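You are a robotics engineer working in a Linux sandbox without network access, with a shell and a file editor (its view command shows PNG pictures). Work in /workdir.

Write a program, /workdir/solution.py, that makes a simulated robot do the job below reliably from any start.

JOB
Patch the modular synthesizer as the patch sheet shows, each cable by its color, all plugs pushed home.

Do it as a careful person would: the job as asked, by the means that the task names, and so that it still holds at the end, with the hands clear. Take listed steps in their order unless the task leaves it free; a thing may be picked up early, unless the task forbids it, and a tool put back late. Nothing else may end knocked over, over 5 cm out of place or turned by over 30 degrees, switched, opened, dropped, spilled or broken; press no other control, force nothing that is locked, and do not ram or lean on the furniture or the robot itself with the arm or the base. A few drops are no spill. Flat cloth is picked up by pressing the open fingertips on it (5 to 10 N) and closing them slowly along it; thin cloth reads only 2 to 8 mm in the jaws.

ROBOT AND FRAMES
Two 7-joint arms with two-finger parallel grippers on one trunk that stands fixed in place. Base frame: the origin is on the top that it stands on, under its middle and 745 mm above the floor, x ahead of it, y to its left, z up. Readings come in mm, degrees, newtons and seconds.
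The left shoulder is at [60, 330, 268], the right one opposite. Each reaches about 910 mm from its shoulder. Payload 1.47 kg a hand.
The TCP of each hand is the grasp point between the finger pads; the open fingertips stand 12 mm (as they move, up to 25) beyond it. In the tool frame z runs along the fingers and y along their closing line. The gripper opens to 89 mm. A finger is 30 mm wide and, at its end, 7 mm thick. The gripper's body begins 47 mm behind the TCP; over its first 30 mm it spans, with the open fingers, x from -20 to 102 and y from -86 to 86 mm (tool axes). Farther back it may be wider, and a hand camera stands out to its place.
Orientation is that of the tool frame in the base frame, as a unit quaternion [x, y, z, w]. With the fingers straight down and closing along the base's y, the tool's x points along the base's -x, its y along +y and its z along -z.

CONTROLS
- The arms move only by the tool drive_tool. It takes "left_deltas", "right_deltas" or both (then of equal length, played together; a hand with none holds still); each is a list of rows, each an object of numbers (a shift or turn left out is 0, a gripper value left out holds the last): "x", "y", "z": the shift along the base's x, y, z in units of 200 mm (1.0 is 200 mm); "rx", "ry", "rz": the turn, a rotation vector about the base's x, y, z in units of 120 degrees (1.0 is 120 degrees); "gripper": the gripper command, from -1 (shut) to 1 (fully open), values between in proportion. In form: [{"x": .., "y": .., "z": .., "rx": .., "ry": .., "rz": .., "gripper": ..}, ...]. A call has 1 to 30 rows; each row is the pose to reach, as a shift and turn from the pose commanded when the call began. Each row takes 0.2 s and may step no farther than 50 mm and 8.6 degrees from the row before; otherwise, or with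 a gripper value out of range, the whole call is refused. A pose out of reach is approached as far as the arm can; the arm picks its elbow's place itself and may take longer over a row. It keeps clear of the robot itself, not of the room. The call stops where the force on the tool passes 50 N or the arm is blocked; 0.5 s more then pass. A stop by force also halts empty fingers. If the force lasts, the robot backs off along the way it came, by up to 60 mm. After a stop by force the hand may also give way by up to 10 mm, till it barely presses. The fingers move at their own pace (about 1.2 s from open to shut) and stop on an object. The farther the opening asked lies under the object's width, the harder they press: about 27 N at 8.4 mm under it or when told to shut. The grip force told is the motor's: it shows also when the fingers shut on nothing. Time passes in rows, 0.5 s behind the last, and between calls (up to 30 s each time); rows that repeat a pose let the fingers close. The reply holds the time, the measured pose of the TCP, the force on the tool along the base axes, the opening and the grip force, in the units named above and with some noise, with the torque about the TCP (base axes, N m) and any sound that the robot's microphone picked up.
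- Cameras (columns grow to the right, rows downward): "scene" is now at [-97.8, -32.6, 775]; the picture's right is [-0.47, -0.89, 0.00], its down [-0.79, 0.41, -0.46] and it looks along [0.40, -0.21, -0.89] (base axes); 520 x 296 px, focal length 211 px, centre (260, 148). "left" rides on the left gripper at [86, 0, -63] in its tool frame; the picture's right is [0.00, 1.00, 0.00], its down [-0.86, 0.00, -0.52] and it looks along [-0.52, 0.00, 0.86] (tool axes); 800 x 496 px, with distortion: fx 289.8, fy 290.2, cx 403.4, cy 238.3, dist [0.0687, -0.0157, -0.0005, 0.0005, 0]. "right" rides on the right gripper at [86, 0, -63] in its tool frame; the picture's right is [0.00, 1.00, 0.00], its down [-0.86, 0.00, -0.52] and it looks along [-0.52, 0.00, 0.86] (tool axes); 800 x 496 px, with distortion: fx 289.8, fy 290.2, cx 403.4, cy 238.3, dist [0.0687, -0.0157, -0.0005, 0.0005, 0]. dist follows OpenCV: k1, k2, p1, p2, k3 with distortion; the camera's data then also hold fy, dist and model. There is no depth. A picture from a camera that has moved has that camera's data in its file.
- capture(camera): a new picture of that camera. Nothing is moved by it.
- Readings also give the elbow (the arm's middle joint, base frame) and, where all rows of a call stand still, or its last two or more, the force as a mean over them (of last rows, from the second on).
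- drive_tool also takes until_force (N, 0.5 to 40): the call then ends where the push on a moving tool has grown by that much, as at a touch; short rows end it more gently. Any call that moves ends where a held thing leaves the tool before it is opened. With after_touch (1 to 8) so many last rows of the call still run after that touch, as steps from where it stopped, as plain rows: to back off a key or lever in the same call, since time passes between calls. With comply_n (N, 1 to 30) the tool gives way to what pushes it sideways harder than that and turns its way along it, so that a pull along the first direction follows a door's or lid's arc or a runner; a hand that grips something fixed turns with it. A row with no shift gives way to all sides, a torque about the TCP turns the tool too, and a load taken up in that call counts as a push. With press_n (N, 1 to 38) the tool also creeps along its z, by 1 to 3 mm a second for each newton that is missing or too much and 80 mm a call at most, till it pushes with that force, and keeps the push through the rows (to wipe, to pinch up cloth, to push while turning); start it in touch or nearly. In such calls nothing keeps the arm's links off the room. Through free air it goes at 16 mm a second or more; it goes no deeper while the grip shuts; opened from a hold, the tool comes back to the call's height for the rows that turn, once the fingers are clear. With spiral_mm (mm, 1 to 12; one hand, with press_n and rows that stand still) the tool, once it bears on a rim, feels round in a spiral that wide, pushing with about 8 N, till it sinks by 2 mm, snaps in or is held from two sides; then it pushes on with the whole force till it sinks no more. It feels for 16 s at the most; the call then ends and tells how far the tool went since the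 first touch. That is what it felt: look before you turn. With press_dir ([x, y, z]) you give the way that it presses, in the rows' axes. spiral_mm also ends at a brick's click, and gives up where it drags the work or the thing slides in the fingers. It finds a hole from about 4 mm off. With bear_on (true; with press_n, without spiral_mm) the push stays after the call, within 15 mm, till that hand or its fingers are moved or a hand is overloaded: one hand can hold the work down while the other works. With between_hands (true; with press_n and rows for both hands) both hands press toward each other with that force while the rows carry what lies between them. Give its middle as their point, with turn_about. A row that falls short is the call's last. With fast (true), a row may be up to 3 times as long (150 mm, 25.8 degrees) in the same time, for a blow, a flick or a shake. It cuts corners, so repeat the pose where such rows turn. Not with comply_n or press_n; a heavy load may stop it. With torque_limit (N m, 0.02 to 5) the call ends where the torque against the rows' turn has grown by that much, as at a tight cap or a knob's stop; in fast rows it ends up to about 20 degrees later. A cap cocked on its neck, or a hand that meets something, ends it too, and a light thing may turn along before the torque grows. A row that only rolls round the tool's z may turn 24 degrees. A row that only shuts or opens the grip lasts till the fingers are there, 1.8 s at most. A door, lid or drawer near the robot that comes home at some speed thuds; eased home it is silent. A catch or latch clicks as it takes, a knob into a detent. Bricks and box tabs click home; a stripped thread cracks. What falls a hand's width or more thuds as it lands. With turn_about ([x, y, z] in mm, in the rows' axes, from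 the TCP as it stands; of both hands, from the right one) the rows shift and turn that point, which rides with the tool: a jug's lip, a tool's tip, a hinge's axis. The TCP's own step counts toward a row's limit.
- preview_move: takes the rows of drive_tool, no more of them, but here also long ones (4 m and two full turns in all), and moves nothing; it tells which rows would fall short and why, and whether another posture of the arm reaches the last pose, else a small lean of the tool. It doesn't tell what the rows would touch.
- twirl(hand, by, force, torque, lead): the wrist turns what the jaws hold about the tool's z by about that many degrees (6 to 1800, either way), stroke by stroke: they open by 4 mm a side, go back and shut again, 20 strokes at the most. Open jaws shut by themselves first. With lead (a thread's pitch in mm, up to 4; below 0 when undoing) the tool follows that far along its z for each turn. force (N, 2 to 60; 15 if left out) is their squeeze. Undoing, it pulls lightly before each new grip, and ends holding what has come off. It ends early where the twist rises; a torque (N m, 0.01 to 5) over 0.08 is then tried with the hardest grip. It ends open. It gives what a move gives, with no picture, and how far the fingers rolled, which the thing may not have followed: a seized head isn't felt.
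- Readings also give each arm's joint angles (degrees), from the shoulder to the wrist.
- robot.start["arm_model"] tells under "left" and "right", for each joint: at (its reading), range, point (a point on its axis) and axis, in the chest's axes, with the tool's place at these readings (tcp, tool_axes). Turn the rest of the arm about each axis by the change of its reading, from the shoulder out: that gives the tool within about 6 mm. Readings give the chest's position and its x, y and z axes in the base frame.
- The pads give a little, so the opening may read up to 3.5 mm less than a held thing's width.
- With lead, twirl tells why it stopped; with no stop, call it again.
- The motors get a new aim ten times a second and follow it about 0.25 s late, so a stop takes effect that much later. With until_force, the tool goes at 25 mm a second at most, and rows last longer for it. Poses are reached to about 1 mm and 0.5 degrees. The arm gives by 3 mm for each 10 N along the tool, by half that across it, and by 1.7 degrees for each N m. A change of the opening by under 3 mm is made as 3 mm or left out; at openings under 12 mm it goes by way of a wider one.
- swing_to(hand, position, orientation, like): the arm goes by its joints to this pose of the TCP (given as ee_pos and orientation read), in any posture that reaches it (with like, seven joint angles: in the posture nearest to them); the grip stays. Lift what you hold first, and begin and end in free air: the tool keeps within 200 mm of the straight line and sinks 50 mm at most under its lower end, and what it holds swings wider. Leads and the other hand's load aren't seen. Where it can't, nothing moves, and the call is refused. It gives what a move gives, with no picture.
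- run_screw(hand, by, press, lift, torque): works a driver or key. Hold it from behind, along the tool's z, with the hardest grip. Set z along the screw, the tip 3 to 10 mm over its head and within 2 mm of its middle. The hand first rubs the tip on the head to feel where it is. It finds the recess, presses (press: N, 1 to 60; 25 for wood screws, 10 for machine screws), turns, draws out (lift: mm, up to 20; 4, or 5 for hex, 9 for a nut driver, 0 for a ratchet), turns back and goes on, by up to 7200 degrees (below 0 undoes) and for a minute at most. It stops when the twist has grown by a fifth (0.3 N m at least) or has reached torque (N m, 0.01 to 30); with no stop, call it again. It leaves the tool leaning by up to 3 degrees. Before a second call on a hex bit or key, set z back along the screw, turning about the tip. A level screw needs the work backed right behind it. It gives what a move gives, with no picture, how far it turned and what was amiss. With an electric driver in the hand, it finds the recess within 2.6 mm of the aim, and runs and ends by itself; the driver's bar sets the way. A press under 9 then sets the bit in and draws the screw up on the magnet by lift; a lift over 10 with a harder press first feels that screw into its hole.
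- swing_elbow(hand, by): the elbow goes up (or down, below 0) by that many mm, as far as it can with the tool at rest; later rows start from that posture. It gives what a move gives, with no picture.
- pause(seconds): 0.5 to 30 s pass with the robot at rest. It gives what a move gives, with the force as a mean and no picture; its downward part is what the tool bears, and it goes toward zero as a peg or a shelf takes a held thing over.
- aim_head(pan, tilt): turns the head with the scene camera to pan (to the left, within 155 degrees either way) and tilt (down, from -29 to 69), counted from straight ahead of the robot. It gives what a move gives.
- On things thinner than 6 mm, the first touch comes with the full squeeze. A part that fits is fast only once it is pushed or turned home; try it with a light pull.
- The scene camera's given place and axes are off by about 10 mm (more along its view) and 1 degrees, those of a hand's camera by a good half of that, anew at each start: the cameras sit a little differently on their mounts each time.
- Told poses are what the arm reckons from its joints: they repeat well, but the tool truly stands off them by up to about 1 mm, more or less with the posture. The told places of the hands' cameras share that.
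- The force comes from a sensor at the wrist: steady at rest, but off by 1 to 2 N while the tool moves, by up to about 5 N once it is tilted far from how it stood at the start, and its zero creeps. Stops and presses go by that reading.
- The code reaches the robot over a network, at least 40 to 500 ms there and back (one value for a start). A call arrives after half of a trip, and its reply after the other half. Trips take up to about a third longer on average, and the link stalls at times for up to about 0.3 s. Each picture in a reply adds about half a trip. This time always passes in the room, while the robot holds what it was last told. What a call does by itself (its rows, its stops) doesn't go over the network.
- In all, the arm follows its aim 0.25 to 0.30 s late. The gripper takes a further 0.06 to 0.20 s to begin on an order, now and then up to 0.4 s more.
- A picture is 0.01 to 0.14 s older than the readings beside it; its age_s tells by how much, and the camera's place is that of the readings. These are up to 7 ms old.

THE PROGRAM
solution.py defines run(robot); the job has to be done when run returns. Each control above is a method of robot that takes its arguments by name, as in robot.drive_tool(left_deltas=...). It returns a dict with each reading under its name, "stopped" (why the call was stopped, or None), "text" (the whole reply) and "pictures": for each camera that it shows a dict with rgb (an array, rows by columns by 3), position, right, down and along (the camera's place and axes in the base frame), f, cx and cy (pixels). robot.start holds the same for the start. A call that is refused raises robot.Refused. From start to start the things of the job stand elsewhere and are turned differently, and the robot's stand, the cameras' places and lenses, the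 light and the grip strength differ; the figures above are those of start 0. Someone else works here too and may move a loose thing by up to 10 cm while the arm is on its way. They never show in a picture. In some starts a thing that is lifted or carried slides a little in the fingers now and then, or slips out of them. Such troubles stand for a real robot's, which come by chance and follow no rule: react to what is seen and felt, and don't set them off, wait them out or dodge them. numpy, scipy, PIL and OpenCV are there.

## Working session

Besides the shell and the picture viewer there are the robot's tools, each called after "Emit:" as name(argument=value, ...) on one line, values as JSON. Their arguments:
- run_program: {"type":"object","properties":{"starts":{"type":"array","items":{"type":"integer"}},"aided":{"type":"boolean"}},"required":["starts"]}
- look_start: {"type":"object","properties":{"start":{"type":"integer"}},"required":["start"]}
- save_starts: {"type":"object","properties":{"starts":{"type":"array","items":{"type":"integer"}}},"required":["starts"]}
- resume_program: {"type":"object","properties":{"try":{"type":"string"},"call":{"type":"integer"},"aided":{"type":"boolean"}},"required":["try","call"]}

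Start 0 reads:
time_s: 0.0
left_ee_pos: [519.2, -26.0, 274.2]
left_orientation: [0.001, 1.0, -0.001, 0.0]
left_contact_force: [0.0, 0.0, 0.0]
left_ft_torque: [0.0, 0.0, 0.0]
left_opening: 88.7
left_gripper_force: 0.1
left_joint angles: [20.1, 22.2, 22.7, 82.1, -8.6, 77.4, -137.0]
left_elbow: [198.9, 257.9, 521.1]
right_ee_pos: [67.9, -730.4, 373.4]
right_orientation: [0.0, 1.0, 0.0, 0.0]
right_contact_force: [0.0, 0.0, 0.0]
right_ft_torque: [0.0, 0.0, 0.0]
right_opening: 88.7
right_gripper_force: 0.0
right_joint angles: [-87.1, -14.5, -1.4, 108.1, -0.3, 86.3, 91.5]
right_elbow: [56.8, -307.9, 565.1]
chest position: [-0.0, -0.0, 267.9]
chest axes: [[1.0, -0.0004, 0.0], [0.0004, 1.0, 0.0], [0.0, 0.0, 1.0]]
head pan, tilt: [-27.7, 62.8]
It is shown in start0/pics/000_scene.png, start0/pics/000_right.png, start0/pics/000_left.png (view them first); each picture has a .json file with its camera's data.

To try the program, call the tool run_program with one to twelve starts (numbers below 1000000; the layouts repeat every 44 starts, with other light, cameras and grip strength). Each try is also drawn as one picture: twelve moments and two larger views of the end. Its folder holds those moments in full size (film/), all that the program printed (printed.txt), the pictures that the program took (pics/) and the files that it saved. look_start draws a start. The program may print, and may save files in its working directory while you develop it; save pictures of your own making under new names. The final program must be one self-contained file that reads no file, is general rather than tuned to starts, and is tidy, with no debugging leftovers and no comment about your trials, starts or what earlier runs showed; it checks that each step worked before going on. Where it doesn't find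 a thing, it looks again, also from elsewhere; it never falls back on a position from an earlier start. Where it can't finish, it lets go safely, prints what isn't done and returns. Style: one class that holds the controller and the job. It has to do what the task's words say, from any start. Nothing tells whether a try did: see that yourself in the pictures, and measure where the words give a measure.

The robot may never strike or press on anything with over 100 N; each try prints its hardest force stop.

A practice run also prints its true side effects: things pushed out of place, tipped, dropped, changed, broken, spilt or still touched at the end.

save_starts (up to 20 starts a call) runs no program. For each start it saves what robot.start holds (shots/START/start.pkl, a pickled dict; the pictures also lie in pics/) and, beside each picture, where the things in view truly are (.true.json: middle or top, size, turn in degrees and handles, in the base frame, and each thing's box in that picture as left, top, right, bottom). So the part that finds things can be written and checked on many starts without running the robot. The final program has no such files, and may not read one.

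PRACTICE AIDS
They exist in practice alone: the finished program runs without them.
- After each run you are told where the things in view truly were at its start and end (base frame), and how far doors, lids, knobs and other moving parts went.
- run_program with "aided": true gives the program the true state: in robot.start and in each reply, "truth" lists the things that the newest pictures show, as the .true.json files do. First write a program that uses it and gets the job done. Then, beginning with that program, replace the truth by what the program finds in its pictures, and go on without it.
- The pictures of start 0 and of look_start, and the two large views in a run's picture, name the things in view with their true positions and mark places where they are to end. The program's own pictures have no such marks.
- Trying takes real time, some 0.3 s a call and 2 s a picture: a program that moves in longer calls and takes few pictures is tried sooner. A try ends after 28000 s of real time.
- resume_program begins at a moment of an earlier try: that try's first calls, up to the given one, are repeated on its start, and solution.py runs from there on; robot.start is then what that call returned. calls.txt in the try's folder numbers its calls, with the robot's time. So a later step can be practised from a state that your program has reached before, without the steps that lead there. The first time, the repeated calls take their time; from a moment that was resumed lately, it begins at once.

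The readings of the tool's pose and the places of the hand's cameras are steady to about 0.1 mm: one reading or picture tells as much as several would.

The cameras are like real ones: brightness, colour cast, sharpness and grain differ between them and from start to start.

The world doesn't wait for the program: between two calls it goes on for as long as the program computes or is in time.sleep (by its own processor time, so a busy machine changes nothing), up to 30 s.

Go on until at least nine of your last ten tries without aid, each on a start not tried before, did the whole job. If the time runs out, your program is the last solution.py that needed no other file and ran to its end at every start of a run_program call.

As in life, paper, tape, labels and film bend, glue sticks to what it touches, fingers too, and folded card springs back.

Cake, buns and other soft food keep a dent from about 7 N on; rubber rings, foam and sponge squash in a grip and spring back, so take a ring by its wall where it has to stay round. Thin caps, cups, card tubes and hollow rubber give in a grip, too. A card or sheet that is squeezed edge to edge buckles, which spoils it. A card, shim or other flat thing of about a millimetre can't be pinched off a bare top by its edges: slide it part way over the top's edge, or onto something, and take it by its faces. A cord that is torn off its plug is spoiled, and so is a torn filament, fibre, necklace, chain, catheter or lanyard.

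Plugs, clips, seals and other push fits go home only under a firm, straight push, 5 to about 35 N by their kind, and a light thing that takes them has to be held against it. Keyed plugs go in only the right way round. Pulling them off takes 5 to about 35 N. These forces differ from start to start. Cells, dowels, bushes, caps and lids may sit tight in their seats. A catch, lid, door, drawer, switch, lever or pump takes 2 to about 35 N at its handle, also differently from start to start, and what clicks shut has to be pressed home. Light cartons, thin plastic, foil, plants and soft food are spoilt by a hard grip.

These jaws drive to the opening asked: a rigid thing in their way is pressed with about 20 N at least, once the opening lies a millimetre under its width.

```bash
cd /workdir; ls -laR . | head -50; for f in start0/pics/*.json; do echo $f; cat $f; echo; done; nproc; free -g; python3 -V; python3 -c "import cv2, scipy, numpy; print(cv2.__version__, scipy.__version__, numpy.__version__)"
```

```text
.:
total 16
drwxr-xr-x  4 agent agent 4096 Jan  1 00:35 .
drwxr-xr-x 22 root  root  4096 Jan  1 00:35 ..
drwxr-xr-x  2 agent agent 4096 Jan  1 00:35 pics
drwxr-xr-x  3 agent agent 4096 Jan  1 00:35 start0

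./pics:
total 8
drwxr-xr-x 2 agent agent 4096 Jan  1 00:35 .
drwxr-xr-x 4 agent agent 4096 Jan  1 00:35 ..

./start0:
total 12
drwxr-xr-x 3 agent agent 4096 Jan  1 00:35 .
drwxr-xr-x 4 agent agent 4096 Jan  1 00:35 ..
drwxr-xr-x 2 agent agent 4096 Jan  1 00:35 pics

./start0/pics:
total 1336
drwxr-xr-x 2 agent agent   4096 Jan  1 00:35 .
drwxr-xr-x 3 agent agent   4096 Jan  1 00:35 ..
-rw-r--r-- 1 agent agent    272 Jan  1  1970 000_left.json
-rw-r--r-- 1 agent agent 498371 Jan  1  1970 000_left.png
-rw-r--r-- 1 agent agent    269 Jan  1  1970 000_right.json
-rw-r--r-- 1 agent agent 576127 Jan  1  1970 000_right.png
-rw-r--r-- 1 agent agent    195 Jan  1  1970 000_scene.json
-rw-r--r-- 1 agent agent 267143 Jan  1  1970 000_scene.png
start0/pics/000_left.json
{"position": [432.1, -26.5, 338.4], "right": [0.0013, 1.0, 0.0004], "down": [0.8561, -0.0013, 0.5167], "along": [0.5167, -0.0003, -0.8561], "f": 289.8, "cx": 403.4, "cy": 238.3, "fy": 290.2, "dist": [0.0687, -0.0157, -0.0005, 0.0005, 0], "model": "radial", "age_s": 0.035}
start0/pics/000_right.json
{"position": [-17.2, -729.1, 437.4], "right": [0.0002, 1.0, 0.0016], "down": [0.856, -0.001, 0.5169], "along": [0.5169, 0.0013, -0.856], "f": 289.8, "cx": 403.4, "cy": 238.3, "fy": 290.2, "dist": [0.0687, -0.0157, -0.0005, 0.0005, 0], "model": "radial", "age_s": 0.051}
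start0/pics/000_scene.json
{"position": [-97.8, -32.6, 775.0], "right": [-0.4652, -0.8852, 0.0], "down": [-0.7874, 0.4138, -0.457], "along": [0.4045, -0.2126, -0.8895], "f": 210.9, "cx": 260.0, "cy": 148.0, "age_s": 0.053}
2
               total        used        free      shared  buff/cache   available
Mem:               3           0           3           0           0           3
Swap:              0           0           0
Python 3.13.15
4.12.0 1.16.1 2.3.5
```

View /workdir/start0/pics/000_scene.png

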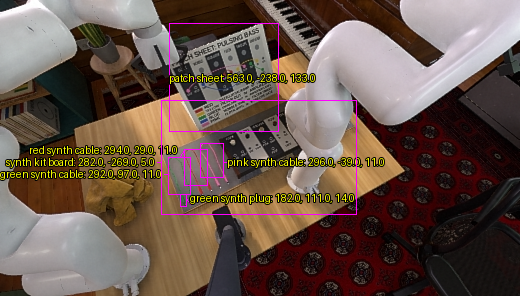

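View /workdir/start0/pics/000_right.png

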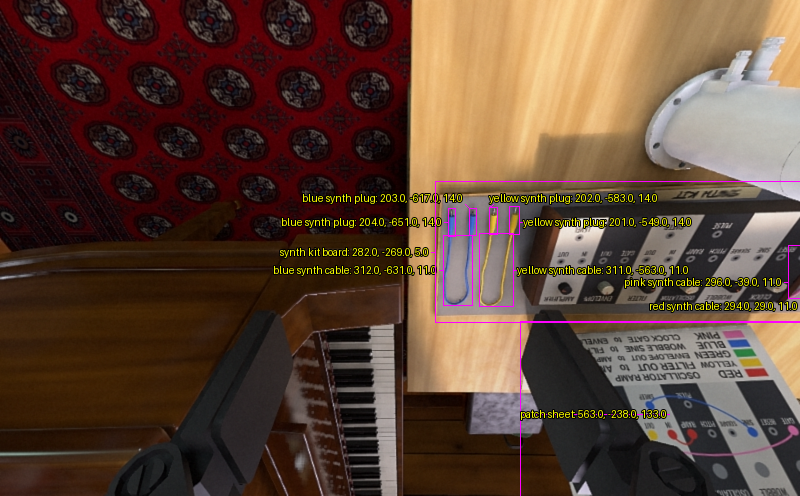

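View /workdir/start0/pics/000_left.png

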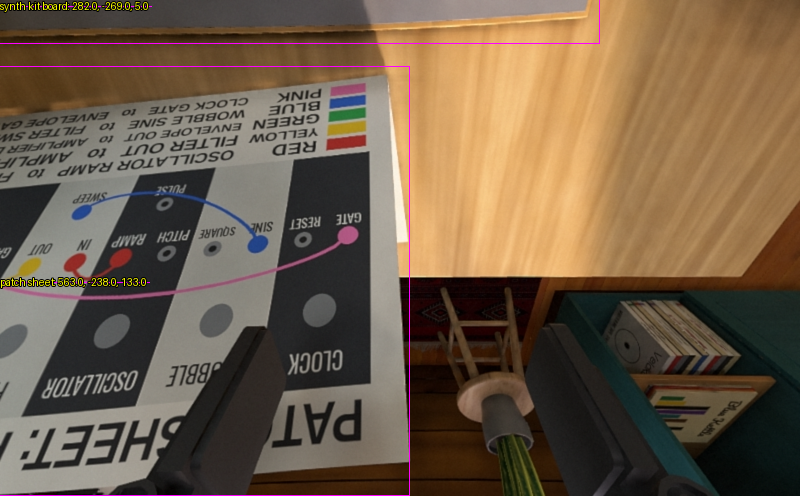

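Emit:
save_starts(starts=[0,1,2,3,4,5,6,7,8,9,10,11,12,13,14,15,16,17,18,19])

```text
shots/0: start.pkl, pics/000_scene.true.json, pics/000_right.true.json, pics/000_left.true.json
shots/1: start.pkl, pics/000_scene.true.json, pics/000_right.true.json, pics/000_left.true.json
shots/2: start.pkl, pics/000_scene.true.json, pics/000_right.true.json, pics/000_left.true.json
shots/3: start.pkl, pics/000_scene.true.json, pics/000_right.true.json, pics/000_left.true.json
shots/4: start.pkl, pics/000_scene.true.json, pics/000_right.true.json, pics/000_left.true.json
shots/5: start.pkl, pics/000_scene.true.json, pics/000_right.true.json, pics/000_left.true.json
shots/6: start.pkl, pics/000_scene.true.json, pics/000_right.true.json, pics/000_left.true.json
shots/7: start.pkl, pics/000_scene.true.json, pics/000_right.true.json, pics/000_left.true.json
shots/8: start.pkl, pics/000_scene.true.json, pics/000_right.true.json, pics/000_left.true.json
shots/9: start.pkl, pics/000_scene.true.json, pics/000_right.true.json, pics/000_left.true.json
shots/10: start.pkl, pics/000_scene.true.json, pics/000_right.true.json, pics/000_left.true.json
shots/11: start.pkl, pics/000_scene.true.json, pics/000_right.true.json, pics/000_left.true.json
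shots/12: start.pkl, pics/000_scene.true.json, pics/000_right.true.json, pics/000_left.true.json
shots/13: start.pkl, pics/000_scene.true.json, pics/000_right.true.json, pics/000_left.true.json
shots/14: start.pkl, pics/000_scene.true.json, pics/000_right.true.json, pics/000_left.true.json
shots/15: start.pkl, pics/000_scene.true.json, pics/000_right.true.json, pics/000_left.true.json
shots/16: start.pkl, pics/000_scene.true.json, pics/000_right.true.json, pics/000_left.true.json
shots/17: start.pkl, pics/000_scene.true.json, pics/000_right.true.json, pics/000_left.true.json
shots/18: start.pkl, pics/000_scene.true.json, pics/000_right.true.json, pics/000_left.true.json
shots/19: start.pkl, pics/000_scene.true.json, pics/000_right.true.json, pics/000_left.true.json
```

Emit:
look_start(start=1)

```text
time_s: 0.0
left_ee_pos: [515.8, -4.7, 301.9]
left_orientation: [0.0, 1.0, 0.0, 0.0]
left_contact_force: [0.0, 0.0, 0.0]
left_ft_torque: [0.0, 0.0, 0.0]
left_opening: 88.7
left_gripper_force: 0.0
left_joint angles: [19.6, 18.6, 20.8, 82.3, -6.6, 80.3, -139.5]
left_elbow: [186.1, 265.9, 530.1]
right_ee_pos: [68.4, -730.2, 273.7]
right_orientation: [0.0, 1.0, 0.001, 0.0]
right_contact_force: [0.0, 0.0, 0.0]
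right_ft_torque: [0.0, 0.0, 0.0]
right_opening: 88.7
right_gripper_force: 0.1
right_joint angles: [-85.1, -14.8, -3.4, 124.7, -0.9, 70.1, 92.0]
right_elbow: [55.1, -306.1, 564.8]
chest position: [-0.1, -0.0, 268.0]
chest axes: [[1.0, 0.0, 0.0], [0.0, 1.0, 0.0], [0.0, 0.0, 1.0]]
head pan, tilt: [-24.6, 61.8]
pictures: runs/002_start1/pics/000_scene.png, runs/002_start1/pics/000_right.png, runs/002_start1/pics/000_left.png
```

```bash
cd /workdir; ls -R shots/0; for c in scene right left; do cat shots/0/pics/000_$c.true.json; echo; done; python3 -c "
import pickle
s=pickle.load(open('shots/0/start.pkl','rb'))
for k,v in s.items():
    if k=='pictures':
        for c,p in v.items(): print(c,{a:(b if a!='rgb' else b.shape) for a,b in p.items()})
    else: print(k,repr(v))
"
```

```text
shots/0:
pics
start.pkl

shots/0/pics:
000_left.json
000_left.png
000_left.true.json
000_right.json
000_right.png
000_right.true.json
000_scene.json
000_scene.png
000_scene.true.json
{"time_s": 0.0, "things": [{"name": "red synth cable", "centre": [294.0, 29.0, 11.0], "corners": [[208.0, 10.0, 14.0], [370.0, 20.0, 11.0], [370.0, 43.0, 11.0], [207.0, 43.0, 14.0]], "top_z": 14.0, "box": [184, 149, 207, 185]}, {"name": "yellow synth cable", "centre": [311.0, -563.0, 11.0], "corners": [[225.0, -582.0, 14.0], [388.0, -572.0, 11.0], [385.0, -545.0, 11.0], [224.0, -548.0, 14.0]], "top_z": 14.0}, {"name": "yellow synth plug", "centre": [201.0, -549.0, 14.0], "size": [10.0, 10.0, 50.0], "yaw": -88.0, "tilt": 90, "foot_top_z": [9.0, 19.0]}, {"name": "yellow synth plug", "centre": [202.0, -583.0, 14.0], "size": [10.0, 10.0, 50.0], "yaw": -88.0, "tilt": 90, "foot_top_z": [9.0, 19.0]}, {"name": "green synth cable", "centre": [292.0, 97.0, 11.0], "corners": [[206.0, 77.0, 14.0], [366.0, 90.0, 11.0], [364.0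, 113.0, 11.0], [205.0, 111.0, 14.0]], "top_z": 14.0, "box": [168, 157, 190, 194]}, {"name": "green synth plug", "centre": [182.0, 111.0, 14.0], "size": [10.0, 10.0, 50.0], "yaw": -88.0, "tilt": 90, "foot_top_z": [9.0, 19.0], "box": [180, 194, 186, 206]}, {"name": "blue synth cable", "centre": [312.0, -631.0, 11.0], "corners": [[227.0, -650.0, 14.0], [385.0, -642.0, 11.0], [381.0, -613.0, 11.0], [226.0, -616.0, 14.0]], "top_z": 14.0}, {"name": "blue synth plug", "centre": [203.0, -617.0, 14.0], "size": [10.0, 10.0, 50.0], "yaw": -88.0, "tilt": 90, "foot_top_z": [9.0, 19.0]}, {"name": "blue synth plug", "centre": [204.0, -651.0, 14.0], "size": [10.0, 10.0, 50.0], "yaw": -88.0, "tilt": 90, "foot_top_z": [9.0, 19.0]}, {"name": "pink synth cable", "centre": [296.0, -39.0, 11.0], "corners": [[210.0, -58.0, 14.0], [368.0, -50.0, 11.0], [364.0, -22.0, 11.0], [209.0, -25.0, 14.0]], "top_z": 14.0, "box": [200, 143, 223, 177]}, {"name": "patch sheet", "centre": [563.0, -238.0, 133.0], "size": [420.0, 193.0, 265.0], "yaw": -84.0, "tilt": 0, "foot_top_z": [0.0, 265.0], "box": [169, 23, 278, 131]}, {"name": "synth kit board", "centre": [282.0, -269.0, 5.0], "size": [800.0, 270.0, 9.0], "yaw": -88.0, "tilt": 0, "foot_top_z": [0.0, 9.0], "box": [161, 100, 356, 214]}]}
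{"time_s": 0.0, "things": [{"name": "red synth cable", "centre": [294.0, 29.0, 11.0], "corners": [[208.0, 10.0, 14.0], [370.0, 20.0, 11.0], [370.0, 43.0, 11.0], [207.0, 43.0, 14.0]], "top_z": 14.0, "box": [809, 266, 835, 302]}, {"name": "yellow synth cable", "centre": [311.0, -563.0, 11.0], "corners": [[225.0, -582.0, 14.0], [388.0, -572.0, 11.0], [385.0, -545.0, 11.0], [224.0, -548.0, 14.0]], "top_z": 14.0, "box": [479, 233, 513, 306]}, {"name": "yellow synth plug", "centre": [201.0, -549.0, 14.0], "size": [10.0, 10.0, 50.0], "yaw": -88.0, "tilt": 90, "foot_top_z": [9.0, 19.0], "box": [509, 206, 519, 234]}, {"name": "yellow synth plug", "centre": [202.0, -583.0, 14.0], "size": [10.0, 10.0, 50.0], "yaw": -88.0, "tilt": 90, "foot_top_z": [9.0, 19.0], "box": [489, 207, 497, 234]}, {"name": "green synth cable", "centre": [292.0, 97.0, 11.0], "corners": [[206.0, 77.0, 14.0], [366.0, 90.0, 11.0], [364.0, 113.0, 11.0], [205.0, 111.0, 14.0]], "top_z": 14.0}, {"name": "green synth plug", "centre": [182.0, 111.0, 14.0], "size": [10.0, 10.0, 50.0], "yaw": -88.0, "tilt": 90, "foot_top_z": [9.0, 19.0]}, {"name": "blue synth cable", "centre": [312.0, -631.0, 11.0], "corners": [[227.0, -650.0, 14.0], [385.0, -642.0, 11.0], [381.0, -613.0, 11.0], [226.0, -616.0, 14.0]], "top_z": 14.0, "box": [443, 235, 472, 305]}, {"name": "blue synth plug", "centre": [203.0, -617.0, 14.0], "size": [10.0, 10.0, 50.0], "yaw": -88.0, "tilt": 90, "foot_top_z": [9.0, 19.0], "box": [469, 208, 476, 235]}, {"name": "blue synth plug", "centre": [204.0, -651.0, 14.0], "size": [10.0, 10.0, 50.0], "yaw": -88.0, "tilt": 90, "foot_top_z": [9.0, 19.0], "box": [448, 208, 455, 236]}, {"name": "pink synth cable", "centre": [296.0, -39.0, 11.0], "corners": [[210.0, -58.0, 14.0], [368.0, -50.0, 11.0], [364.0, -22.0, 11.0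], [209.0, -25.0, 14.0]], "top_z": 14.0, "box": [788, 245, 835, 298]}, {"name": "patch sheet", "centre": [563.0, -238.0, 133.0], "size": [420.0, 193.0, 265.0], "yaw": -84.0, "tilt": 0, "foot_top_z": [0.0, 265.0], "box": [520, 321, 835, 506]}, {"name": "synth kit board", "centre": [282.0, -269.0, 5.0], "size": [800.0, 270.0, 9.0], "yaw": -88.0, "tilt": 0, "foot_top_z": [0.0, 9.0], "box": [435, 181, 835, 322]}]}
{"time_s": 0.0, "things": [{"name": "red synth cable", "centre": [294.0, 29.0, 11.0], "corners": [[208.0, 10.0, 14.0], [370.0, 20.0, 11.0], [370.0, 43.0, 11.0], [207.0, 43.0, 14.0]], "top_z": 14.0}, {"name": "yellow synth cable", "centre": [311.0, -563.0, 11.0], "corners": [[225.0, -582.0, 14.0], [388.0, -572.0, 11.0], [385.0, -545.0, 11.0], [224.0, -548.0, 14.0]], "top_z": 14.0}, {"name": "yellow synth plug", "centre": [201.0, -549.0, 14.0], "size": [10.0, 10.0, 50.0], "yaw": -88.0, "tilt": 90, "foot_top_z": [9.0, 19.0]}, {"name": "yellow synth plug", "centre": [202.0, -583.0, 14.0], "size": [10.0, 10.0, 50.0], "yaw": -88.0, "tilt": 90, "foot_top_z": [9.0, 19.0]}, {"name": "green synth cable", "centre": [292.0, 97.0, 11.0], "corners": [[206.0, 77.0, 14.0], [366.0, 90.0, 11.0], [364.0, 113.0, 11.0], [205.0, 111.0, 14.0]], "top_z": 14.0}, {"name": "green synth plug", "centre": [182.0, 111.0, 14.0], "size": [10.0, 10.0, 50.0], "yaw": -88.0, "tilt": 90, "foot_top_z": [9.0, 19.0]}, {"name": "blue synth cable", "centre": [312.0, -631.0, 11.0], "corners": [[227.0, -650.0, 14.0], [385.0, -642.0, 11.0], [381.0, -613.0, 11.0], [226.0, -616.0, 14.0]], "top_z": 14.0}, {"name": "blue synth plug", "centre": [203.0, -617.0, 14.0], "size": [10.0, 10.0, 50.0], "yaw": -88.0, "tilt": 90, "foot_top_z": [9.0, 19.0]}, {"name": "blue synth plug", "centre": [204.0, -651.0, 14.0], "size":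 [10.0, 10.0, 50.0], "yaw": -88.0, "tilt": 90, "foot_top_z": [9.0, 19.0]}, {"name": "pink synth cable", "centre": [296.0, -39.0, 11.0], "corners": [[210.0, -58.0, 14.0], [368.0, -50.0, 11.0], [364.0, -22.0, 11.0], [209.0, -25.0, 14.0]], "top_z": 14.0}, {"name": "patch sheet", "centre": [563.0, -238.0, 133.0], "size": [420.0, 193.0, 265.0], "yaw": -84.0, "tilt": 0, "foot_top_z": [0.0, 265.0], "box": [-27, 66, 409, 495]}, {"name": "synth kit board", "centre": [282.0, -269.0, 5.0], "size": [800.0, 270.0, 9.0], "yaw": -88.0, "tilt": 0, "foot_top_z": [0.0, 9.0], "box": [-27, -30, 599, 43]}]}
stopped None
text 'time_s: 0.0\nleft_ee_pos: [519.2, -26.0, 274.2]\nleft_orientation: [0.001, 1.0, -0.001, 0.0]\nleft_contact_force: [0.0, 0.0, 0.0]\nleft_ft_torque: [0.0, 0.0, 0.0]\nleft_opening: 88.7\nleft_gripper_force: 0.1\nleft_joint angles: [20.1, 22.2, 22.7, 82.1, -8.6, 77.4, -137.0]\nleft_elbow: [198.9, 257.9, 521.1]\nright_ee_pos: [67.9, -730.4, 373.4]\nright_orientation: [0.0, 1.0, 0.0, 0.0]\nright_contact_force: [0.0, 0.0, 0.0]\nright_ft_torque: [0.0, 0.0, 0.0]\nright_opening: 88.7\nright_gripper_force: 0.0\nright_joint angles: [-87.1, -14.5, -1.4, 108.1, -0.3, 86.3, 91.5]\nright_elbow: [56.8, -307.9, 565.1]\nchest position: [-0.0, -0.0, 267.9]\nchest axes: [[1.0, -0.0004, 0.0], [0.0004, 1.0, 0.0], [0.0, 0.0, 1.0]]\nhead pan, tilt: [-27.7, 62.8]'
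time_s 0.0
left_ee_pos [519.2, -26.0, 274.2]
left_orientation [0.001, 1.0, -0.001, 0.0]
left_contact_force [0.0, 0.0, 0.0]
left_ft_torque [0.0, 0.0, 0.0]
left_opening 88.7
left_gripper_force 0.1
left_joint angles [20.1, 22.2, 22.7, 82.1, -8.6, 77.4, -137.0]
left_elbow [198.9, 257.9, 521.1]
right_ee_pos [67.9, -730.4, 373.4]
right_orientation [0.0, 1.0, 0.0, 0.0]
right_contact_force [0.0, 0.0, 0.0]
right_ft_torque [0.0, 0.0, 0.0]
right_opening 88.7
right_gripper_force 0.0
right_joint angles [-87.1, -14.5, -1.4, 108.1, -0.3, 86.3, 91.5]
right_elbow [56.8, -307.9, 565.1]
chest position [-0.0, -0.0, 267.9]
chest axes [[1.0, -0.0004, 0.0], [0.0004, 1.0, 0.0], [0.0, 0.0, 1.0]]
head pan, tilt [-27.7, 62.8]
scene {'position': array([-97.8, -32.6, 775. ]), 'right': array([-0.4652, -0.8852,  0.    ]), 'down': array([-0.7874,  0.4138, -0.457 ]), 'along': array([ 0.4045, -0.2126, -0.8895]), 'f': 210.9, 'cx': 260.0, 'cy': 148.0, 'age_s': 0.053, 'rgb': (296, 520, 3)}
right {'position': array([ -17.2, -729.1,  437.4]), 'right': array([2.0e-04, 1.0e+00, 1.6e-03]), 'down': array([ 0.856 , -0.001 ,  0.5169]), 'along': array([ 0.5169,  0.0013, -0.856 ]), 'f': 289.8, 'cx': 403.4, 'cy': 238.3, 'fy': 290.2, 'dist': array([ 0.0687, -0.0157, -0.0005,  0.0005,  0.    ]), 'model': 'radial', 'age_s': 0.051, 'rgb': (496, 800, 3)}
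left {'position': array([432.1, -26.5, 338.4]), 'right': array([1.3e-03, 1.0e+00, 4.0e-04]), 'down': array([ 0.8561, -0.0013,  0.5167]), 'along': array([ 5.167e-01, -3.000e-04, -8.561e-01]), 'f': 289.8, 'cx': 403.4, 'cy': 238.3, 'fy': 290.2, 'dist': array([ 0.0687, -0.0157, -0.0005,  0.0005,  0.    ]), 'model': 'radial', 'age_s': 0.035, 'rgb': (496, 800, 3)}
arm_model {'left': {'at': [20.05, 22.23, 22.67, 82.05, -8.55, 77.38, -137.02], 'range': [[-175.0, 175.0], [-116.0, 118.0], [-175.0, 175.0], [-3.0, 181.0], [-175.0, 175.0], [-95.0, 178.0], [-175.0, 175.0]], 'point': [[60.0, 330.0, 0.0], [60.0, 330.0, 0.0], [164.1, 292.0, 271.3], [199.3, 257.6, 252.9], [463.6, 26.4, 253.1], [463.6, 26.4, 253.1], [519.1, -25.6, 156.2]], 'axis': [[0.0, 0.0, -1.0], [0.3429, 0.9394, 0.0], [-0.3554, 0.1297, -0.9257], [0.6515, 0.7445, -0.1458], [-0.713, 0.6665, 0.2178], [0.6828, 0.7306, -0.0007], [0.0, 0.0009, 1.0]], 'slides': [False, False, False, False, False, False, False], 'tcp': [519.1, -25.7, 6.4], 'tool_axes': [[-1.0, 0.0014, 0.0], [0.0014, 1.0, -0.0009], [0.0, -0.0009, -1.0]]}, 'right': {'at': [-87.14, -14.46, -1.43, 108.13, -0.34, 86.33, 91.51], 'range': [[-175.0, 175.0], [-116.0, 118.0], [-175.0, 175.0], [-3.0, 181.0], [-175.0, 175.0], [-95.0, 178.0], [-175.0, 175.0]], 'point': [[60.0, -330.0, 0.0], [60.0, -330.0, 0.0], [56.4, -256.9, 283.7], [57.6, -307.7, 296.9], [66.1, -654.4, 352.3], [66.1, -654.4, 352.3], [68.1, -730.4, 255.3]], 'axis': [[0.0, 0.0, 1.0], [0.9988, 0.0499, 0.0], [-0.0125, 0.2494, 0.9683], [0.9997, 0.0257, 0.0062], [0.026, -0.9976, -0.064], [0.9997, 0.026, 0.0004], [0.0003, 0.0, -1.0]], 'slides': [False, False, False, False, False, False, False], 'tcp': [68.2, -730.4, 105.5], 'tool_axes': [[-1.0, 0.0004, -0.0004], [0.0004, 1.0, 0.0], [0.0003, 0.0, -1.0]]}}
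```

```bash
cd /workdir; mkdir -p tmp; python3 -c "
import cv2,numpy as np
ims=[cv2.imread(f'shots/{i}/pics/000_scene.png') for i in range(20)]
for k in range(2):
    rows=[np.hstack(ims[k*9+r*3:k*9+r*3+3]) for r in range(3)]
    cv2.imwrite(f'tmp/scenes{k}.png',np.vstack(rows))
"
```

```text
(no output)
```

View /workdir/tmp/scenes0.png

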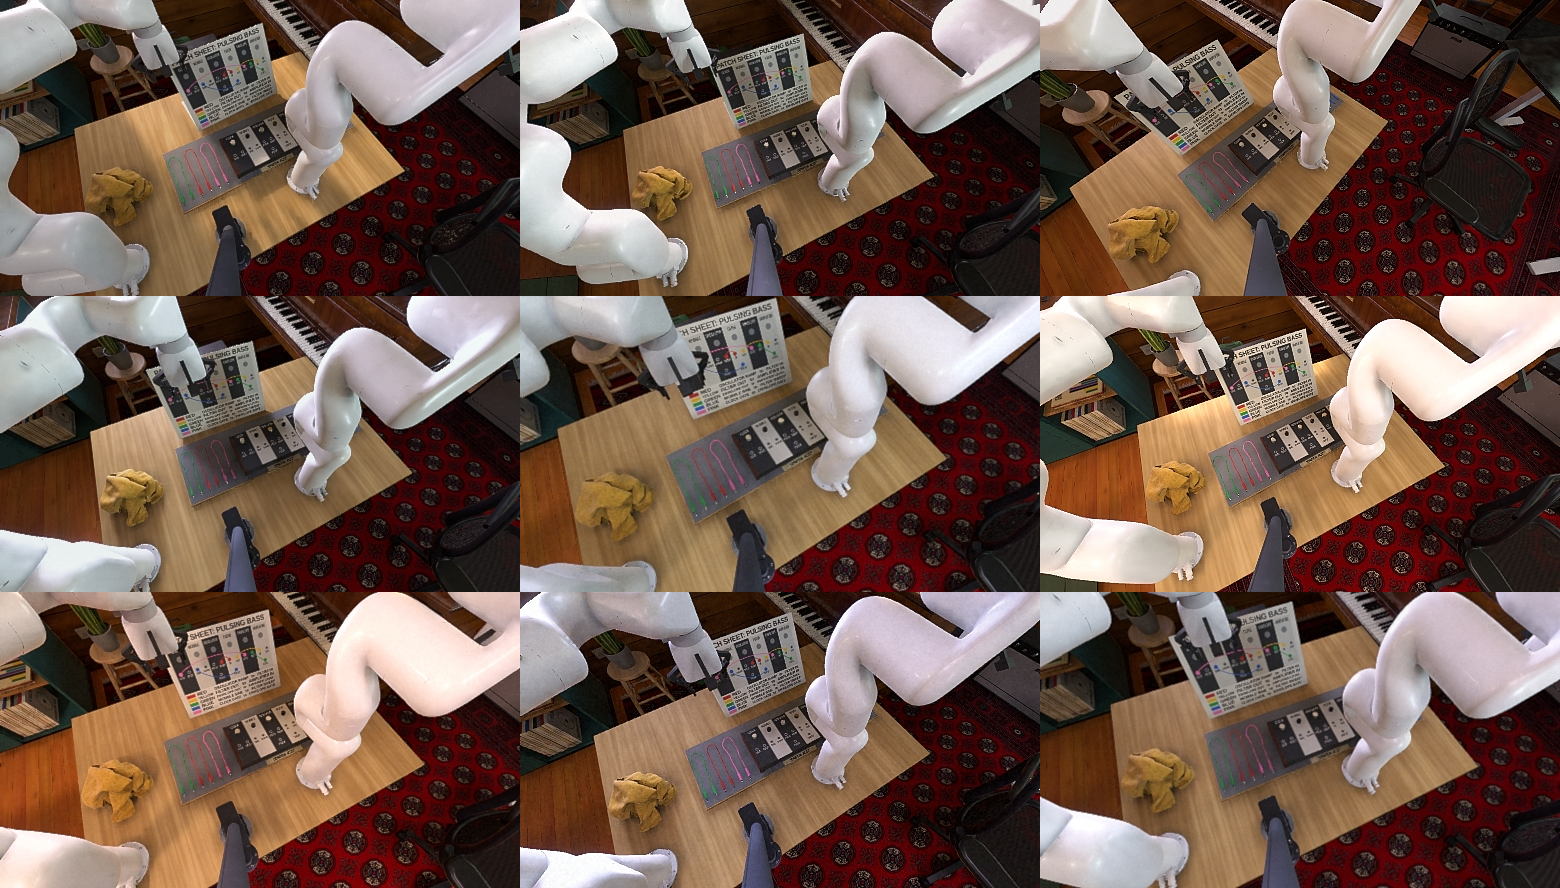

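```bash
cd /workdir; python3 -c "
import cv2,numpy as np
ims=[cv2.imread(f'shots/{i}/pics/000_right.png')[:, 300:][::-1,::-1] for i in range(20)]
for k in range(2):
    rows=[np.hstack(ims[k*6+r*3:k*6+r*3+3]) for r in range(2)]
    cv2.imwrite(f'tmp/rights{k}.png',np.vstack(rows))
"
python3 -c "
import json,pickle
for i in range(20):
    s=pickle.load(open(f'shots/{i}/start.pkl','rb'))
    th={}
    for c in ['scene','right','left']:
        for t in json.load(open(f'shots/{i}/pics/000_{c}.true.json'))['things']:
            th[(t['name'],tuple(t['centre']))]=t
    print(i,s['left_ee_pos'],s['right_ee_pos'])
    for k,t in th.items():
        if 'cable' in k[0]: print('   ',k[0][:6],k[1],end='')
    print()
    for k,t in th.items():
        if 'cable' not in k[0] and 'plug' not in k[0]: print('   ',k,t.get('size'),t.get('yaw'),end='')
    print()
"
```

```text
0 [519.2, -26.0, 274.2] [67.9, -730.4, 373.4]
    red sy (294.0, 29.0, 11.0)    yellow (311.0, -563.0, 11.0)    green  (292.0, 97.0, 11.0)    blue s (312.0, -631.0, 11.0)    pink s (296.0, -39.0, 11.0)
    ('patch sheet', (563.0, -238.0, 133.0)) [420.0, 193.0, 265.0] -84.0    ('synth kit board', (282.0, -269.0, 5.0)) [800.0, 270.0, 9.0] -88.0
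1 [515.8, -4.7, 301.9] [68.4, -730.2, 273.7]
    red sy (303.0, 30.0, 11.0)    yellow (295.0, -562.0, 11.0)    green  (304.0, 98.0, 11.0)    blue s (293.0, -630.0, 11.0)    pink s (302.0, -38.0, 11.0)
    ('patch sheet', (567.0, -259.0, 133.0)) [420.0, 193.0, 265.0] -89.0
2 [386.1, -65.3, 323.0] [67.8, -730.6, 373.4]
    red sy (303.0, 18.0, 11.0)    yellow (284.0, -574.0, 11.0)    green  (305.0, 86.0, 11.0)    blue s (282.0, -642.0, 11.0)    pink s (301.0, -50.0, 11.0)
    ('patch sheet', (571.0, -158.0, 133.0)) [420.0, 193.0, 265.0] -92.0    ('synth kit board', (273.0, -278.0, 5.0)) [800.0, 270.0, 9.0] -92.0    ('modular synthesizer', (247.0, -310.0, 38.0)) [408.0, 174.0, 58.0] -92.0
3 [389.0, -45.5, 332.7] [67.9, -730.5, 363.8]
    red sy (321.0, 18.0, 11.0)    yellow (305.0, -574.0, 11.0)    green  (322.0, 86.0, 11.0)    blue s (302.0, -642.0, 11.0)    pink s (318.0, -50.0, 11.0)
    ('patch sheet', (561.0, -131.0, 133.0)) [420.0, 193.0, 265.0] -93.0    ('synth kit board', (292.0, -278.0, 5.0)) [800.0, 270.0, 9.0] -92.0    ('modular synthesizer', (266.0, -310.0, 38.0)) [408.0, 174.0, 58.0] -92.0
4 [390.1, -33.9, 277.5] [68.1, -730.4, 353.1]
    red sy (284.0, 27.0, 11.0)    yellow (299.0, -565.0, 11.0)    green  (282.0, 95.0, 11.0)    blue s (300.0, -633.0, 11.0)    pink s (285.0, -41.0, 11.0)
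    ('patch sheet', (572.0, -224.0, 133.0)) [420.0, 193.0, 265.0] -93.0
5 [462.6, -3.7, 312.1] [68.9, -730.3, 305.5]
    red sy (293.0, 60.0, 11.0)    yellow (336.0, -531.0, 11.0)    green  (288.0, 127.0, 11.0)    blue s (340.0, -599.0, 11.0)    pink s (298.0, -8.0, 11.0)
    ('patch sheet', (575.0, -214.0, 133.0)) [420.0, 193.0, 265.0] -89.0    ('synth kit board', (294.0, -238.0, 5.0)) [800.0, 270.0, 9.0] -86.0    ('modular synthesizer', (272.0, -273.0, 38.0)) [408.0, 174.0, 58.0] -86.0    ('yellow band t-shirt', (312.0, 308.0, 35.0)) None None
6 [463.5, -9.8, 304.4] [69.0, -730.7, 363.0]
    red sy (308.0, 28.0, 11.0)    yellow (302.0, -564.0, 11.0)    green  (309.0, 96.0, 11.0)    blue s (301.0, -632.0, 11.0)    pink s (307.0, -41.0, 11.0)
    ('patch sheet', (570.0, -214.0, 133.0)) [420.0, 193.0, 265.0] -92.0    ('synth kit board', (285.0, -269.0, 5.0)) [800.0, 270.0, 9.0] -91.0    ('yellow band t-shirt', (312.0, 308.0, 35.0)) None None    ('modular synthesizer', (260.0, -302.0, 38.0)) [408.0, 174.0, 58.0] -91.0
7 [384.7, -73.1, 313.7] [68.3, -730.5, 302.8]
    red sy (307.0, 25.0, 11.0)    yellow (295.0, -568.0, 11.0)    green  (308.0, 92.0, 11.0)    blue s (293.0, -636.0, 11.0)    pink s (306.0, -44.0, 11.0)
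    ('patch sheet', (574.0, -302.0, 133.0)) [420.0, 193.0, 265.0] -91.0    ('synth kit board', (281.0, -272.0, 5.0)) [800.0, 270.0, 9.0] -91.0    ('modular synthesizer', (255.0, -305.0, 38.0)) [408.0, 174.0, 58.0] -91.0
8 [461.7, -26.4, 299.6] [68.4, -729.9, 303.7]
    red sy (300.0, 33.0, 11.0)    yellow (289.0, -559.0, 11.0)    green  (301.0, 101.0, 11.0)    blue s (288.0, -627.0, 11.0)    pink s (299.0, -35.0, 11.0)
    ('patch sheet', (571.0, -114.0, 133.0)) [420.0, 193.0, 265.0] -89.0
9 [462.7, -3.0, 304.6] [68.3, -730.5, 277.4]
    red sy (315.0, 19.0, 11.0)    yellow (287.0, -573.0, 11.0)    green  (318.0, 87.0, 11.0)    blue s (283.0, -640.0, 11.0)    pink s (311.0, -49.0, 11.0)
    ('patch sheet', (574.0, -221.0, 133.0)) [420.0, 193.0, 265.0] -90.0    ('yellow band t-shirt', (312.0, 308.0, 35.0)) None None    ('synth kit board', (281.0, -277.0, 5.0)) [800.0, 270.0, 9.0] -93.0
10 [383.9, -77.4, 327.0] [68.4, -730.3, 334.3]
    red sy (318.0, 77.0, 11.0)    yellow (290.0, -515.0, 11.0)    green  (321.0, 145.0, 11.0)    blue s (287.0, -583.0, 11.0)    pink s (314.0, 9.0, 11.0)
    ('patch sheet', (559.0, -117.0, 133.0)) [420.0, 193.0, 265.0] -87.0    ('modular synthesizer', (257.0, -251.0, 38.0)) [408.0, 174.0, 58.0] -93.0    ('synth kit board', (284.0, -219.0, 5.0)) [800.0, 270.0, 9.0] -93.0
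11 [499.2, -21.9, 283.0] [68.1, -730.4, 311.1]
    red sy (296.0, -10.0, 11.0)    yellow (321.0, -602.0, 11.0)    green  (292.0, 58.0, 11.0)    blue s (324.0, -670.0, 11.0)    pink s (298.0, -78.0, 11.0)
    ('patch sheet', (584.0, -199.0, 133.0)) [420.0, 193.0, 265.0] -89.0
12 [462.8, -6.6, 336.3] [68.1, -730.5, 318.7]
    red sy (290.0, 3.0, 11.0)    yellow (308.0, -589.0, 11.0)    green  (288.0, 71.0, 11.0)    blue s (310.0, -657.0, 11.0)    pink s (292.0, -66.0, 11.0)
    ('patch sheet', (576.0, -213.0, 133.0)) [420.0, 193.0, 265.0] -87.0    ('yellow band t-shirt', (312.0, 258.0, 35.0)) None None
13 [388.9, -46.5, 318.2] [67.5, -730.6, 288.7]
    red sy (283.0, 2.0, 11.0)    yellow (326.0, -589.0, 11.0)    green  (278.0, 70.0, 11.0)    blue s (330.0, -657.0, 11.0)    pink s (288.0, -66.0, 11.0)
    ('patch sheet', (577.0, -218.0, 133.0)) [420.0, 193.0, 265.0] -90.0    ('synth kit board', (284.0, -296.0, 5.0)) [800.0, 270.0, 9.0] -86.0    ('yellow band t-shirt', (312.0, 258.0, 35.0)) None None    ('modular synthesizer', (262.0, -330.0, 38.0)) [408.0, 174.0, 58.0] -86.0
14 [319.3, -25.3, 373.7] [68.3, -730.3, 315.9]
    red sy (317.0, 35.0, 11.0)    yellow (311.0, -557.0, 11.0)    green  (317.0, 103.0, 11.0)    blue s (310.0, -625.0, 11.0)    pink s (316.0, -33.0, 11.0)
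    ('patch sheet', (561.0, -209.0, 133.0)) [420.0, 193.0, 265.0] -92.0
15 [390.2, -30.9, 313.1] [68.2, -730.6, 271.4]
    red sy (323.0, 32.0, 11.0)    yellow (305.0, -560.0, 11.0)    green  (325.0, 100.0, 11.0)    blue s (303.0, -628.0, 11.0)    pink s (321.0, -36.0, 11.0)
    ('patch sheet', (567.0, -219.0, 133.0)) [420.0, 193.0, 265.0] -88.0    ('synth kit board', (294.0, -264.0, 5.0)) [800.0, 270.0, 9.0] -92.0    ('modular synthesizer', (268.0, -296.0, 38.0)) [408.0, 174.0, 58.0] -92.0    ('yellow band t-shirt', (312.0, 308.0, 35.0)) None None
16 [318.8, -26.7, 373.5] [68.3, -730.4, 272.3]
    red sy (297.0, -5.0, 11.0)    yellow (314.0, -597.0, 11.0)    green  (295.0, 63.0, 11.0)    blue s (315.0, -665.0, 11.0)    pink s (299.0, -73.0, 11.0)
    ('yellow band t-shirt', (312.0, 258.0, 35.0)) None None
17 [461.3, -32.0, 307.1] [68.7, -730.5, 274.8]
    red sy (308.0, 29.0, 11.0)    yellow (322.0, -563.0, 11.0)    green  (306.0, 97.0, 11.0)    blue s (323.0, -631.0, 11.0)    pink s (309.0, -39.0, 11.0)
    ('patch sheet', (575.0, -200.0, 133.0)) [420.0, 193.0, 265.0] -90.0    ('synth kit board', (294.0, -268.0, 5.0)) [800.0, 270.0, 9.0] -89.0    ('modular synthesizer', (270.0, -302.0, 38.0)) [408.0, 174.0, 58.0] -89.0
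18 [462.6, -19.8, 329.4] [67.4, -730.8, 346.9]
    red sy (304.0, 43.0, 11.0)    yellow (311.0, -550.0, 11.0)    green  (303.0, 111.0, 11.0)    blue s (311.0, -617.0, 11.0)    pink s (305.0, -26.0, 11.0)
    ('patch sheet', (585.0, -212.0, 133.0)) [420.0, 193.0, 265.0] -90.0    ('synth kit board', (287.0, -255.0, 5.0)) [800.0, 270.0, 9.0] -89.0    ('modular synthesizer', (263.0, -288.0, 38.0)) [408.0, 174.0, 58.0] -89.0
19 [317.9, -38.4, 373.5] [68.0, -730.3, 357.0]
    red sy (289.0, 7.0, 11.0)    yellow (313.0, -585.0, 11.0)    green  (286.0, 75.0, 11.0)    blue s (315.0, -653.0, 11.0)    pink s (291.0, -61.0, 11.0)
    ('yellow band t-shirt', (312.0, 258.0, 35.0)) None None
```

View /workdir/tmp/rights0.png

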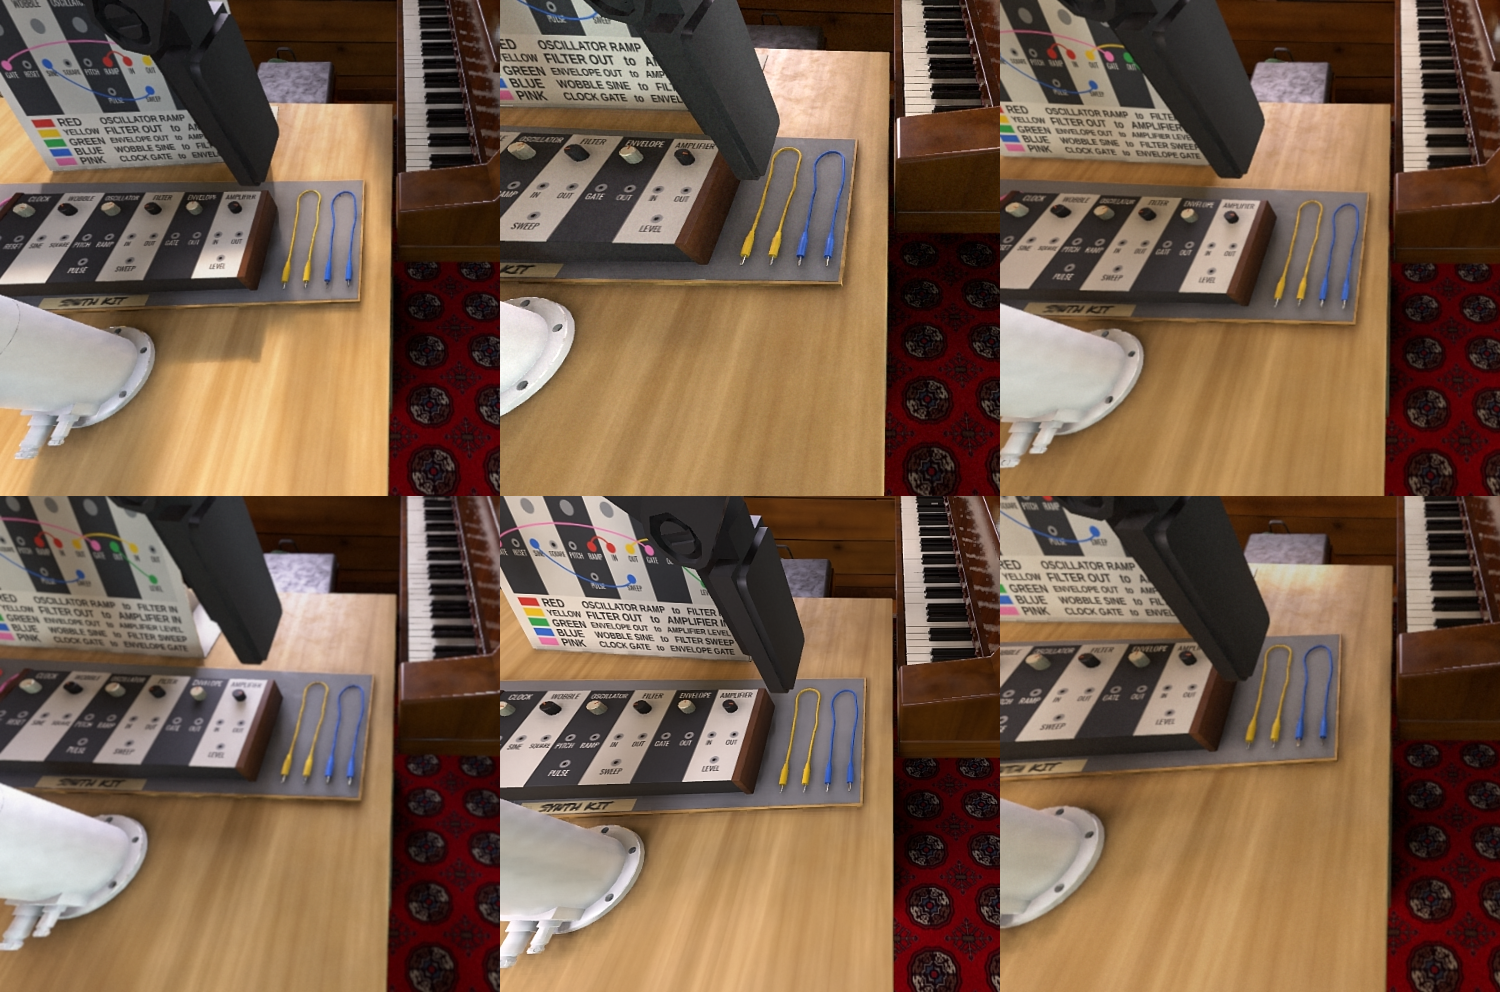

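Emit:
save_starts(starts=[20,21,22,23,24,25,26,27,28,29,30,31])

```text
shots/20: start.pkl, pics/000_scene.true.json, pics/000_right.true.json, pics/000_left.true.json
shots/21: start.pkl, pics/000_scene.true.json, pics/000_right.true.json, pics/000_left.true.json
shots/22: start.pkl, pics/000_scene.true.json, pics/000_right.true.json, pics/000_left.true.json
shots/23: start.pkl, pics/000_scene.true.json, pics/000_right.true.json, pics/000_left.true.json
shots/24: start.pkl, pics/000_scene.true.json, pics/000_right.true.json, pics/000_left.true.json
shots/25: start.pkl, pics/000_scene.true.json, pics/000_right.true.json, pics/000_left.true.json
shots/26: start.pkl, pics/000_scene.true.json, pics/000_right.true.json, pics/000_left.true.json
shots/27: start.pkl, pics/000_scene.true.json, pics/000_right.true.json, pics/000_left.true.json
shots/28: start.pkl, pics/000_scene.true.json, pics/000_right.true.json, pics/000_left.true.json
shots/29: start.pkl, pics/000_scene.true.json, pics/000_right.true.json, pics/000_left.true.json
shots/30: start.pkl, pics/000_scene.true.json, pics/000_right.true.json, pics/000_left.true.json
shots/31: start.pkl, pics/000_scene.true.json, pics/000_right.true.json, pics/000_left.true.json
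```

```bash
cd /workdir; python3 -c "
import json,pickle
for t in json.load(open('shots/5/pics/000_right.true.json'))['things']+json.load(open('shots/5/pics/000_scene.true.json'))['things']:
    if 'cable' not in t['name']: print(t)
import cv2,numpy as np
ims=[cv2.imread(f'shots/{i}/pics/000_left.png')[::-1,::-1] for i in [14,16,19,2]]
cv2.imwrite('tmp/lefts.png',np.vstack([np.hstack(ims[:2]),np.hstack(ims[2:])]))
"
```

```text
{'name': 'yellow synth plug', 'centre': [226.0, -522.0, 14.0], 'size': [10.0, 10.0, 50.0], 'yaw': -86.0, 'tilt': 90, 'foot_top_z': [9.0, 19.0], 'box': [543, 242, 554, 273]}
{'name': 'yellow synth plug', 'centre': [228.0, -556.0, 14.0], 'size': [10.0, 10.0, 50.0], 'yaw': -86.0, 'tilt': 90, 'foot_top_z': [9.0, 19.0], 'box': [519, 243, 529, 273]}
{'name': 'blue synth plug', 'centre': [231.0, -590.0, 14.0], 'size': [10.0, 10.0, 50.0], 'yaw': -86.0, 'tilt': 90, 'foot_top_z': [9.0, 19.0], 'box': [495, 245, 504, 275]}
{'name': 'blue synth plug', 'centre': [233.0, -624.0, 14.0], 'size': [10.0, 10.0, 50.0], 'yaw': -86.0, 'tilt': 90, 'foot_top_z': [9.0, 19.0], 'box': [473, 246, 480, 275]}
{'name': 'patch sheet', 'centre': [575.0, -214.0, 133.0], 'size': [420.0, 193.0, 265.0], 'yaw': -89.0, 'tilt': 0, 'foot_top_z': [0.0, 265.0], 'box': [541, 364, 835, 506]}
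{'name': 'synth kit board', 'centre': [294.0, -238.0, 5.0], 'size': [800.0, 270.0, 9.0], 'yaw': -86.0, 'tilt': 0, 'foot_top_z': [0.0, 9.0], 'box': [457, 207, 835, 366]}
{'name': 'modular synthesizer', 'centre': [272.0, -273.0, 38.0], 'size': [408.0, 174.0, 58.0], 'yaw': -86.0, 'tilt': 0, 'foot_top_z': [9.0, 67.0], 'box': [562, 229, 835, 354]}
{'name': 'yellow band t-shirt', 'centre': [312.0, 308.0, 35.0], 'corners': [[281.0, 199.0, 2.0], [403.0, 334.0, 45.0], [309.0, 404.0, 45.0], [197.0, 328.0, 4.0]], 'top_z': 97.0, 'own_corners': [[354.0, 335.0, 1.0], [314.0, 298.0, 1.0], [199.0, 335.0, 1.0], [282.0, 344.0, 1.0]], 'lies_open': 0.16, 'neck': [280.0, 329.0, 59.0]}
{'name': 'yellow synth plug', 'centre': [226.0, -522.0, 14.0], 'size': [10.0, 10.0, 50.0], 'yaw': -86.0, 'tilt': 90, 'foot_top_z': [9.0, 19.0]}
{'name': 'yellow synth plug', 'centre': [228.0, -556.0, 14.0], 'size': [10.0, 10.0, 50.0], 'yaw': -86.0, 'tilt': 90, 'foot_top_z': [9.0, 19.0]}
{'name': 'blue synth plug', 'centre': [231.0, -590.0, 14.0], 'size': [10.0, 10.0, 50.0], 'yaw': -86.0, 'tilt': 90, 'foot_top_z': [9.0, 19.0]}
{'name': 'blue synth plug', 'centre': [233.0, -624.0, 14.0], 'size': [10.0, 10.0, 50.0], 'yaw': -86.0, 'tilt': 90, 'foot_top_z': [9.0, 19.0]}
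{'name': 'patch sheet', 'centre': [575.0, -214.0, 133.0], 'size': [420.0, 193.0, 265.0], 'yaw': -89.0, 'tilt': 0, 'foot_top_z': [0.0, 265.0], 'box': [174, 33, 278, 130]}
{'name': 'synth kit board', 'centre': [294.0, -238.0, 5.0], 'size': [800.0, 270.0, 9.0], 'yaw': -86.0, 'tilt': 0, 'foot_top_z': [0.0, 9.0], 'box': [167, 97, 306, 213]}
{'name': 'modular synthesizer', 'centre': [272.0, -273.0, 38.0], 'size': [408.0, 174.0, 58.0], 'yaw': -86.0, 'tilt': 0, 'foot_top_z': [9.0, 67.0], 'box': [220, 109, 302, 178]}
{'name': 'yellow band t-shirt', 'centre': [312.0, 308.0, 35.0], 'corners': [[281.0, 199.0, 2.0], [403.0, 334.0, 45.0], [309.0, 404.0, 45.0], [197.0, 328.0, 4.0]], 'top_z': 97.0, 'own_corners': [[354.0, 335.0, 1.0], [314.0, 298.0, 1.0], [199.0, 335.0, 1.0], [282.0, 344.0, 1.0]], 'lies_open': 0.16, 'neck': [280.0, 329.0, 59.0], 'box': [106, 165, 168, 219]}
```

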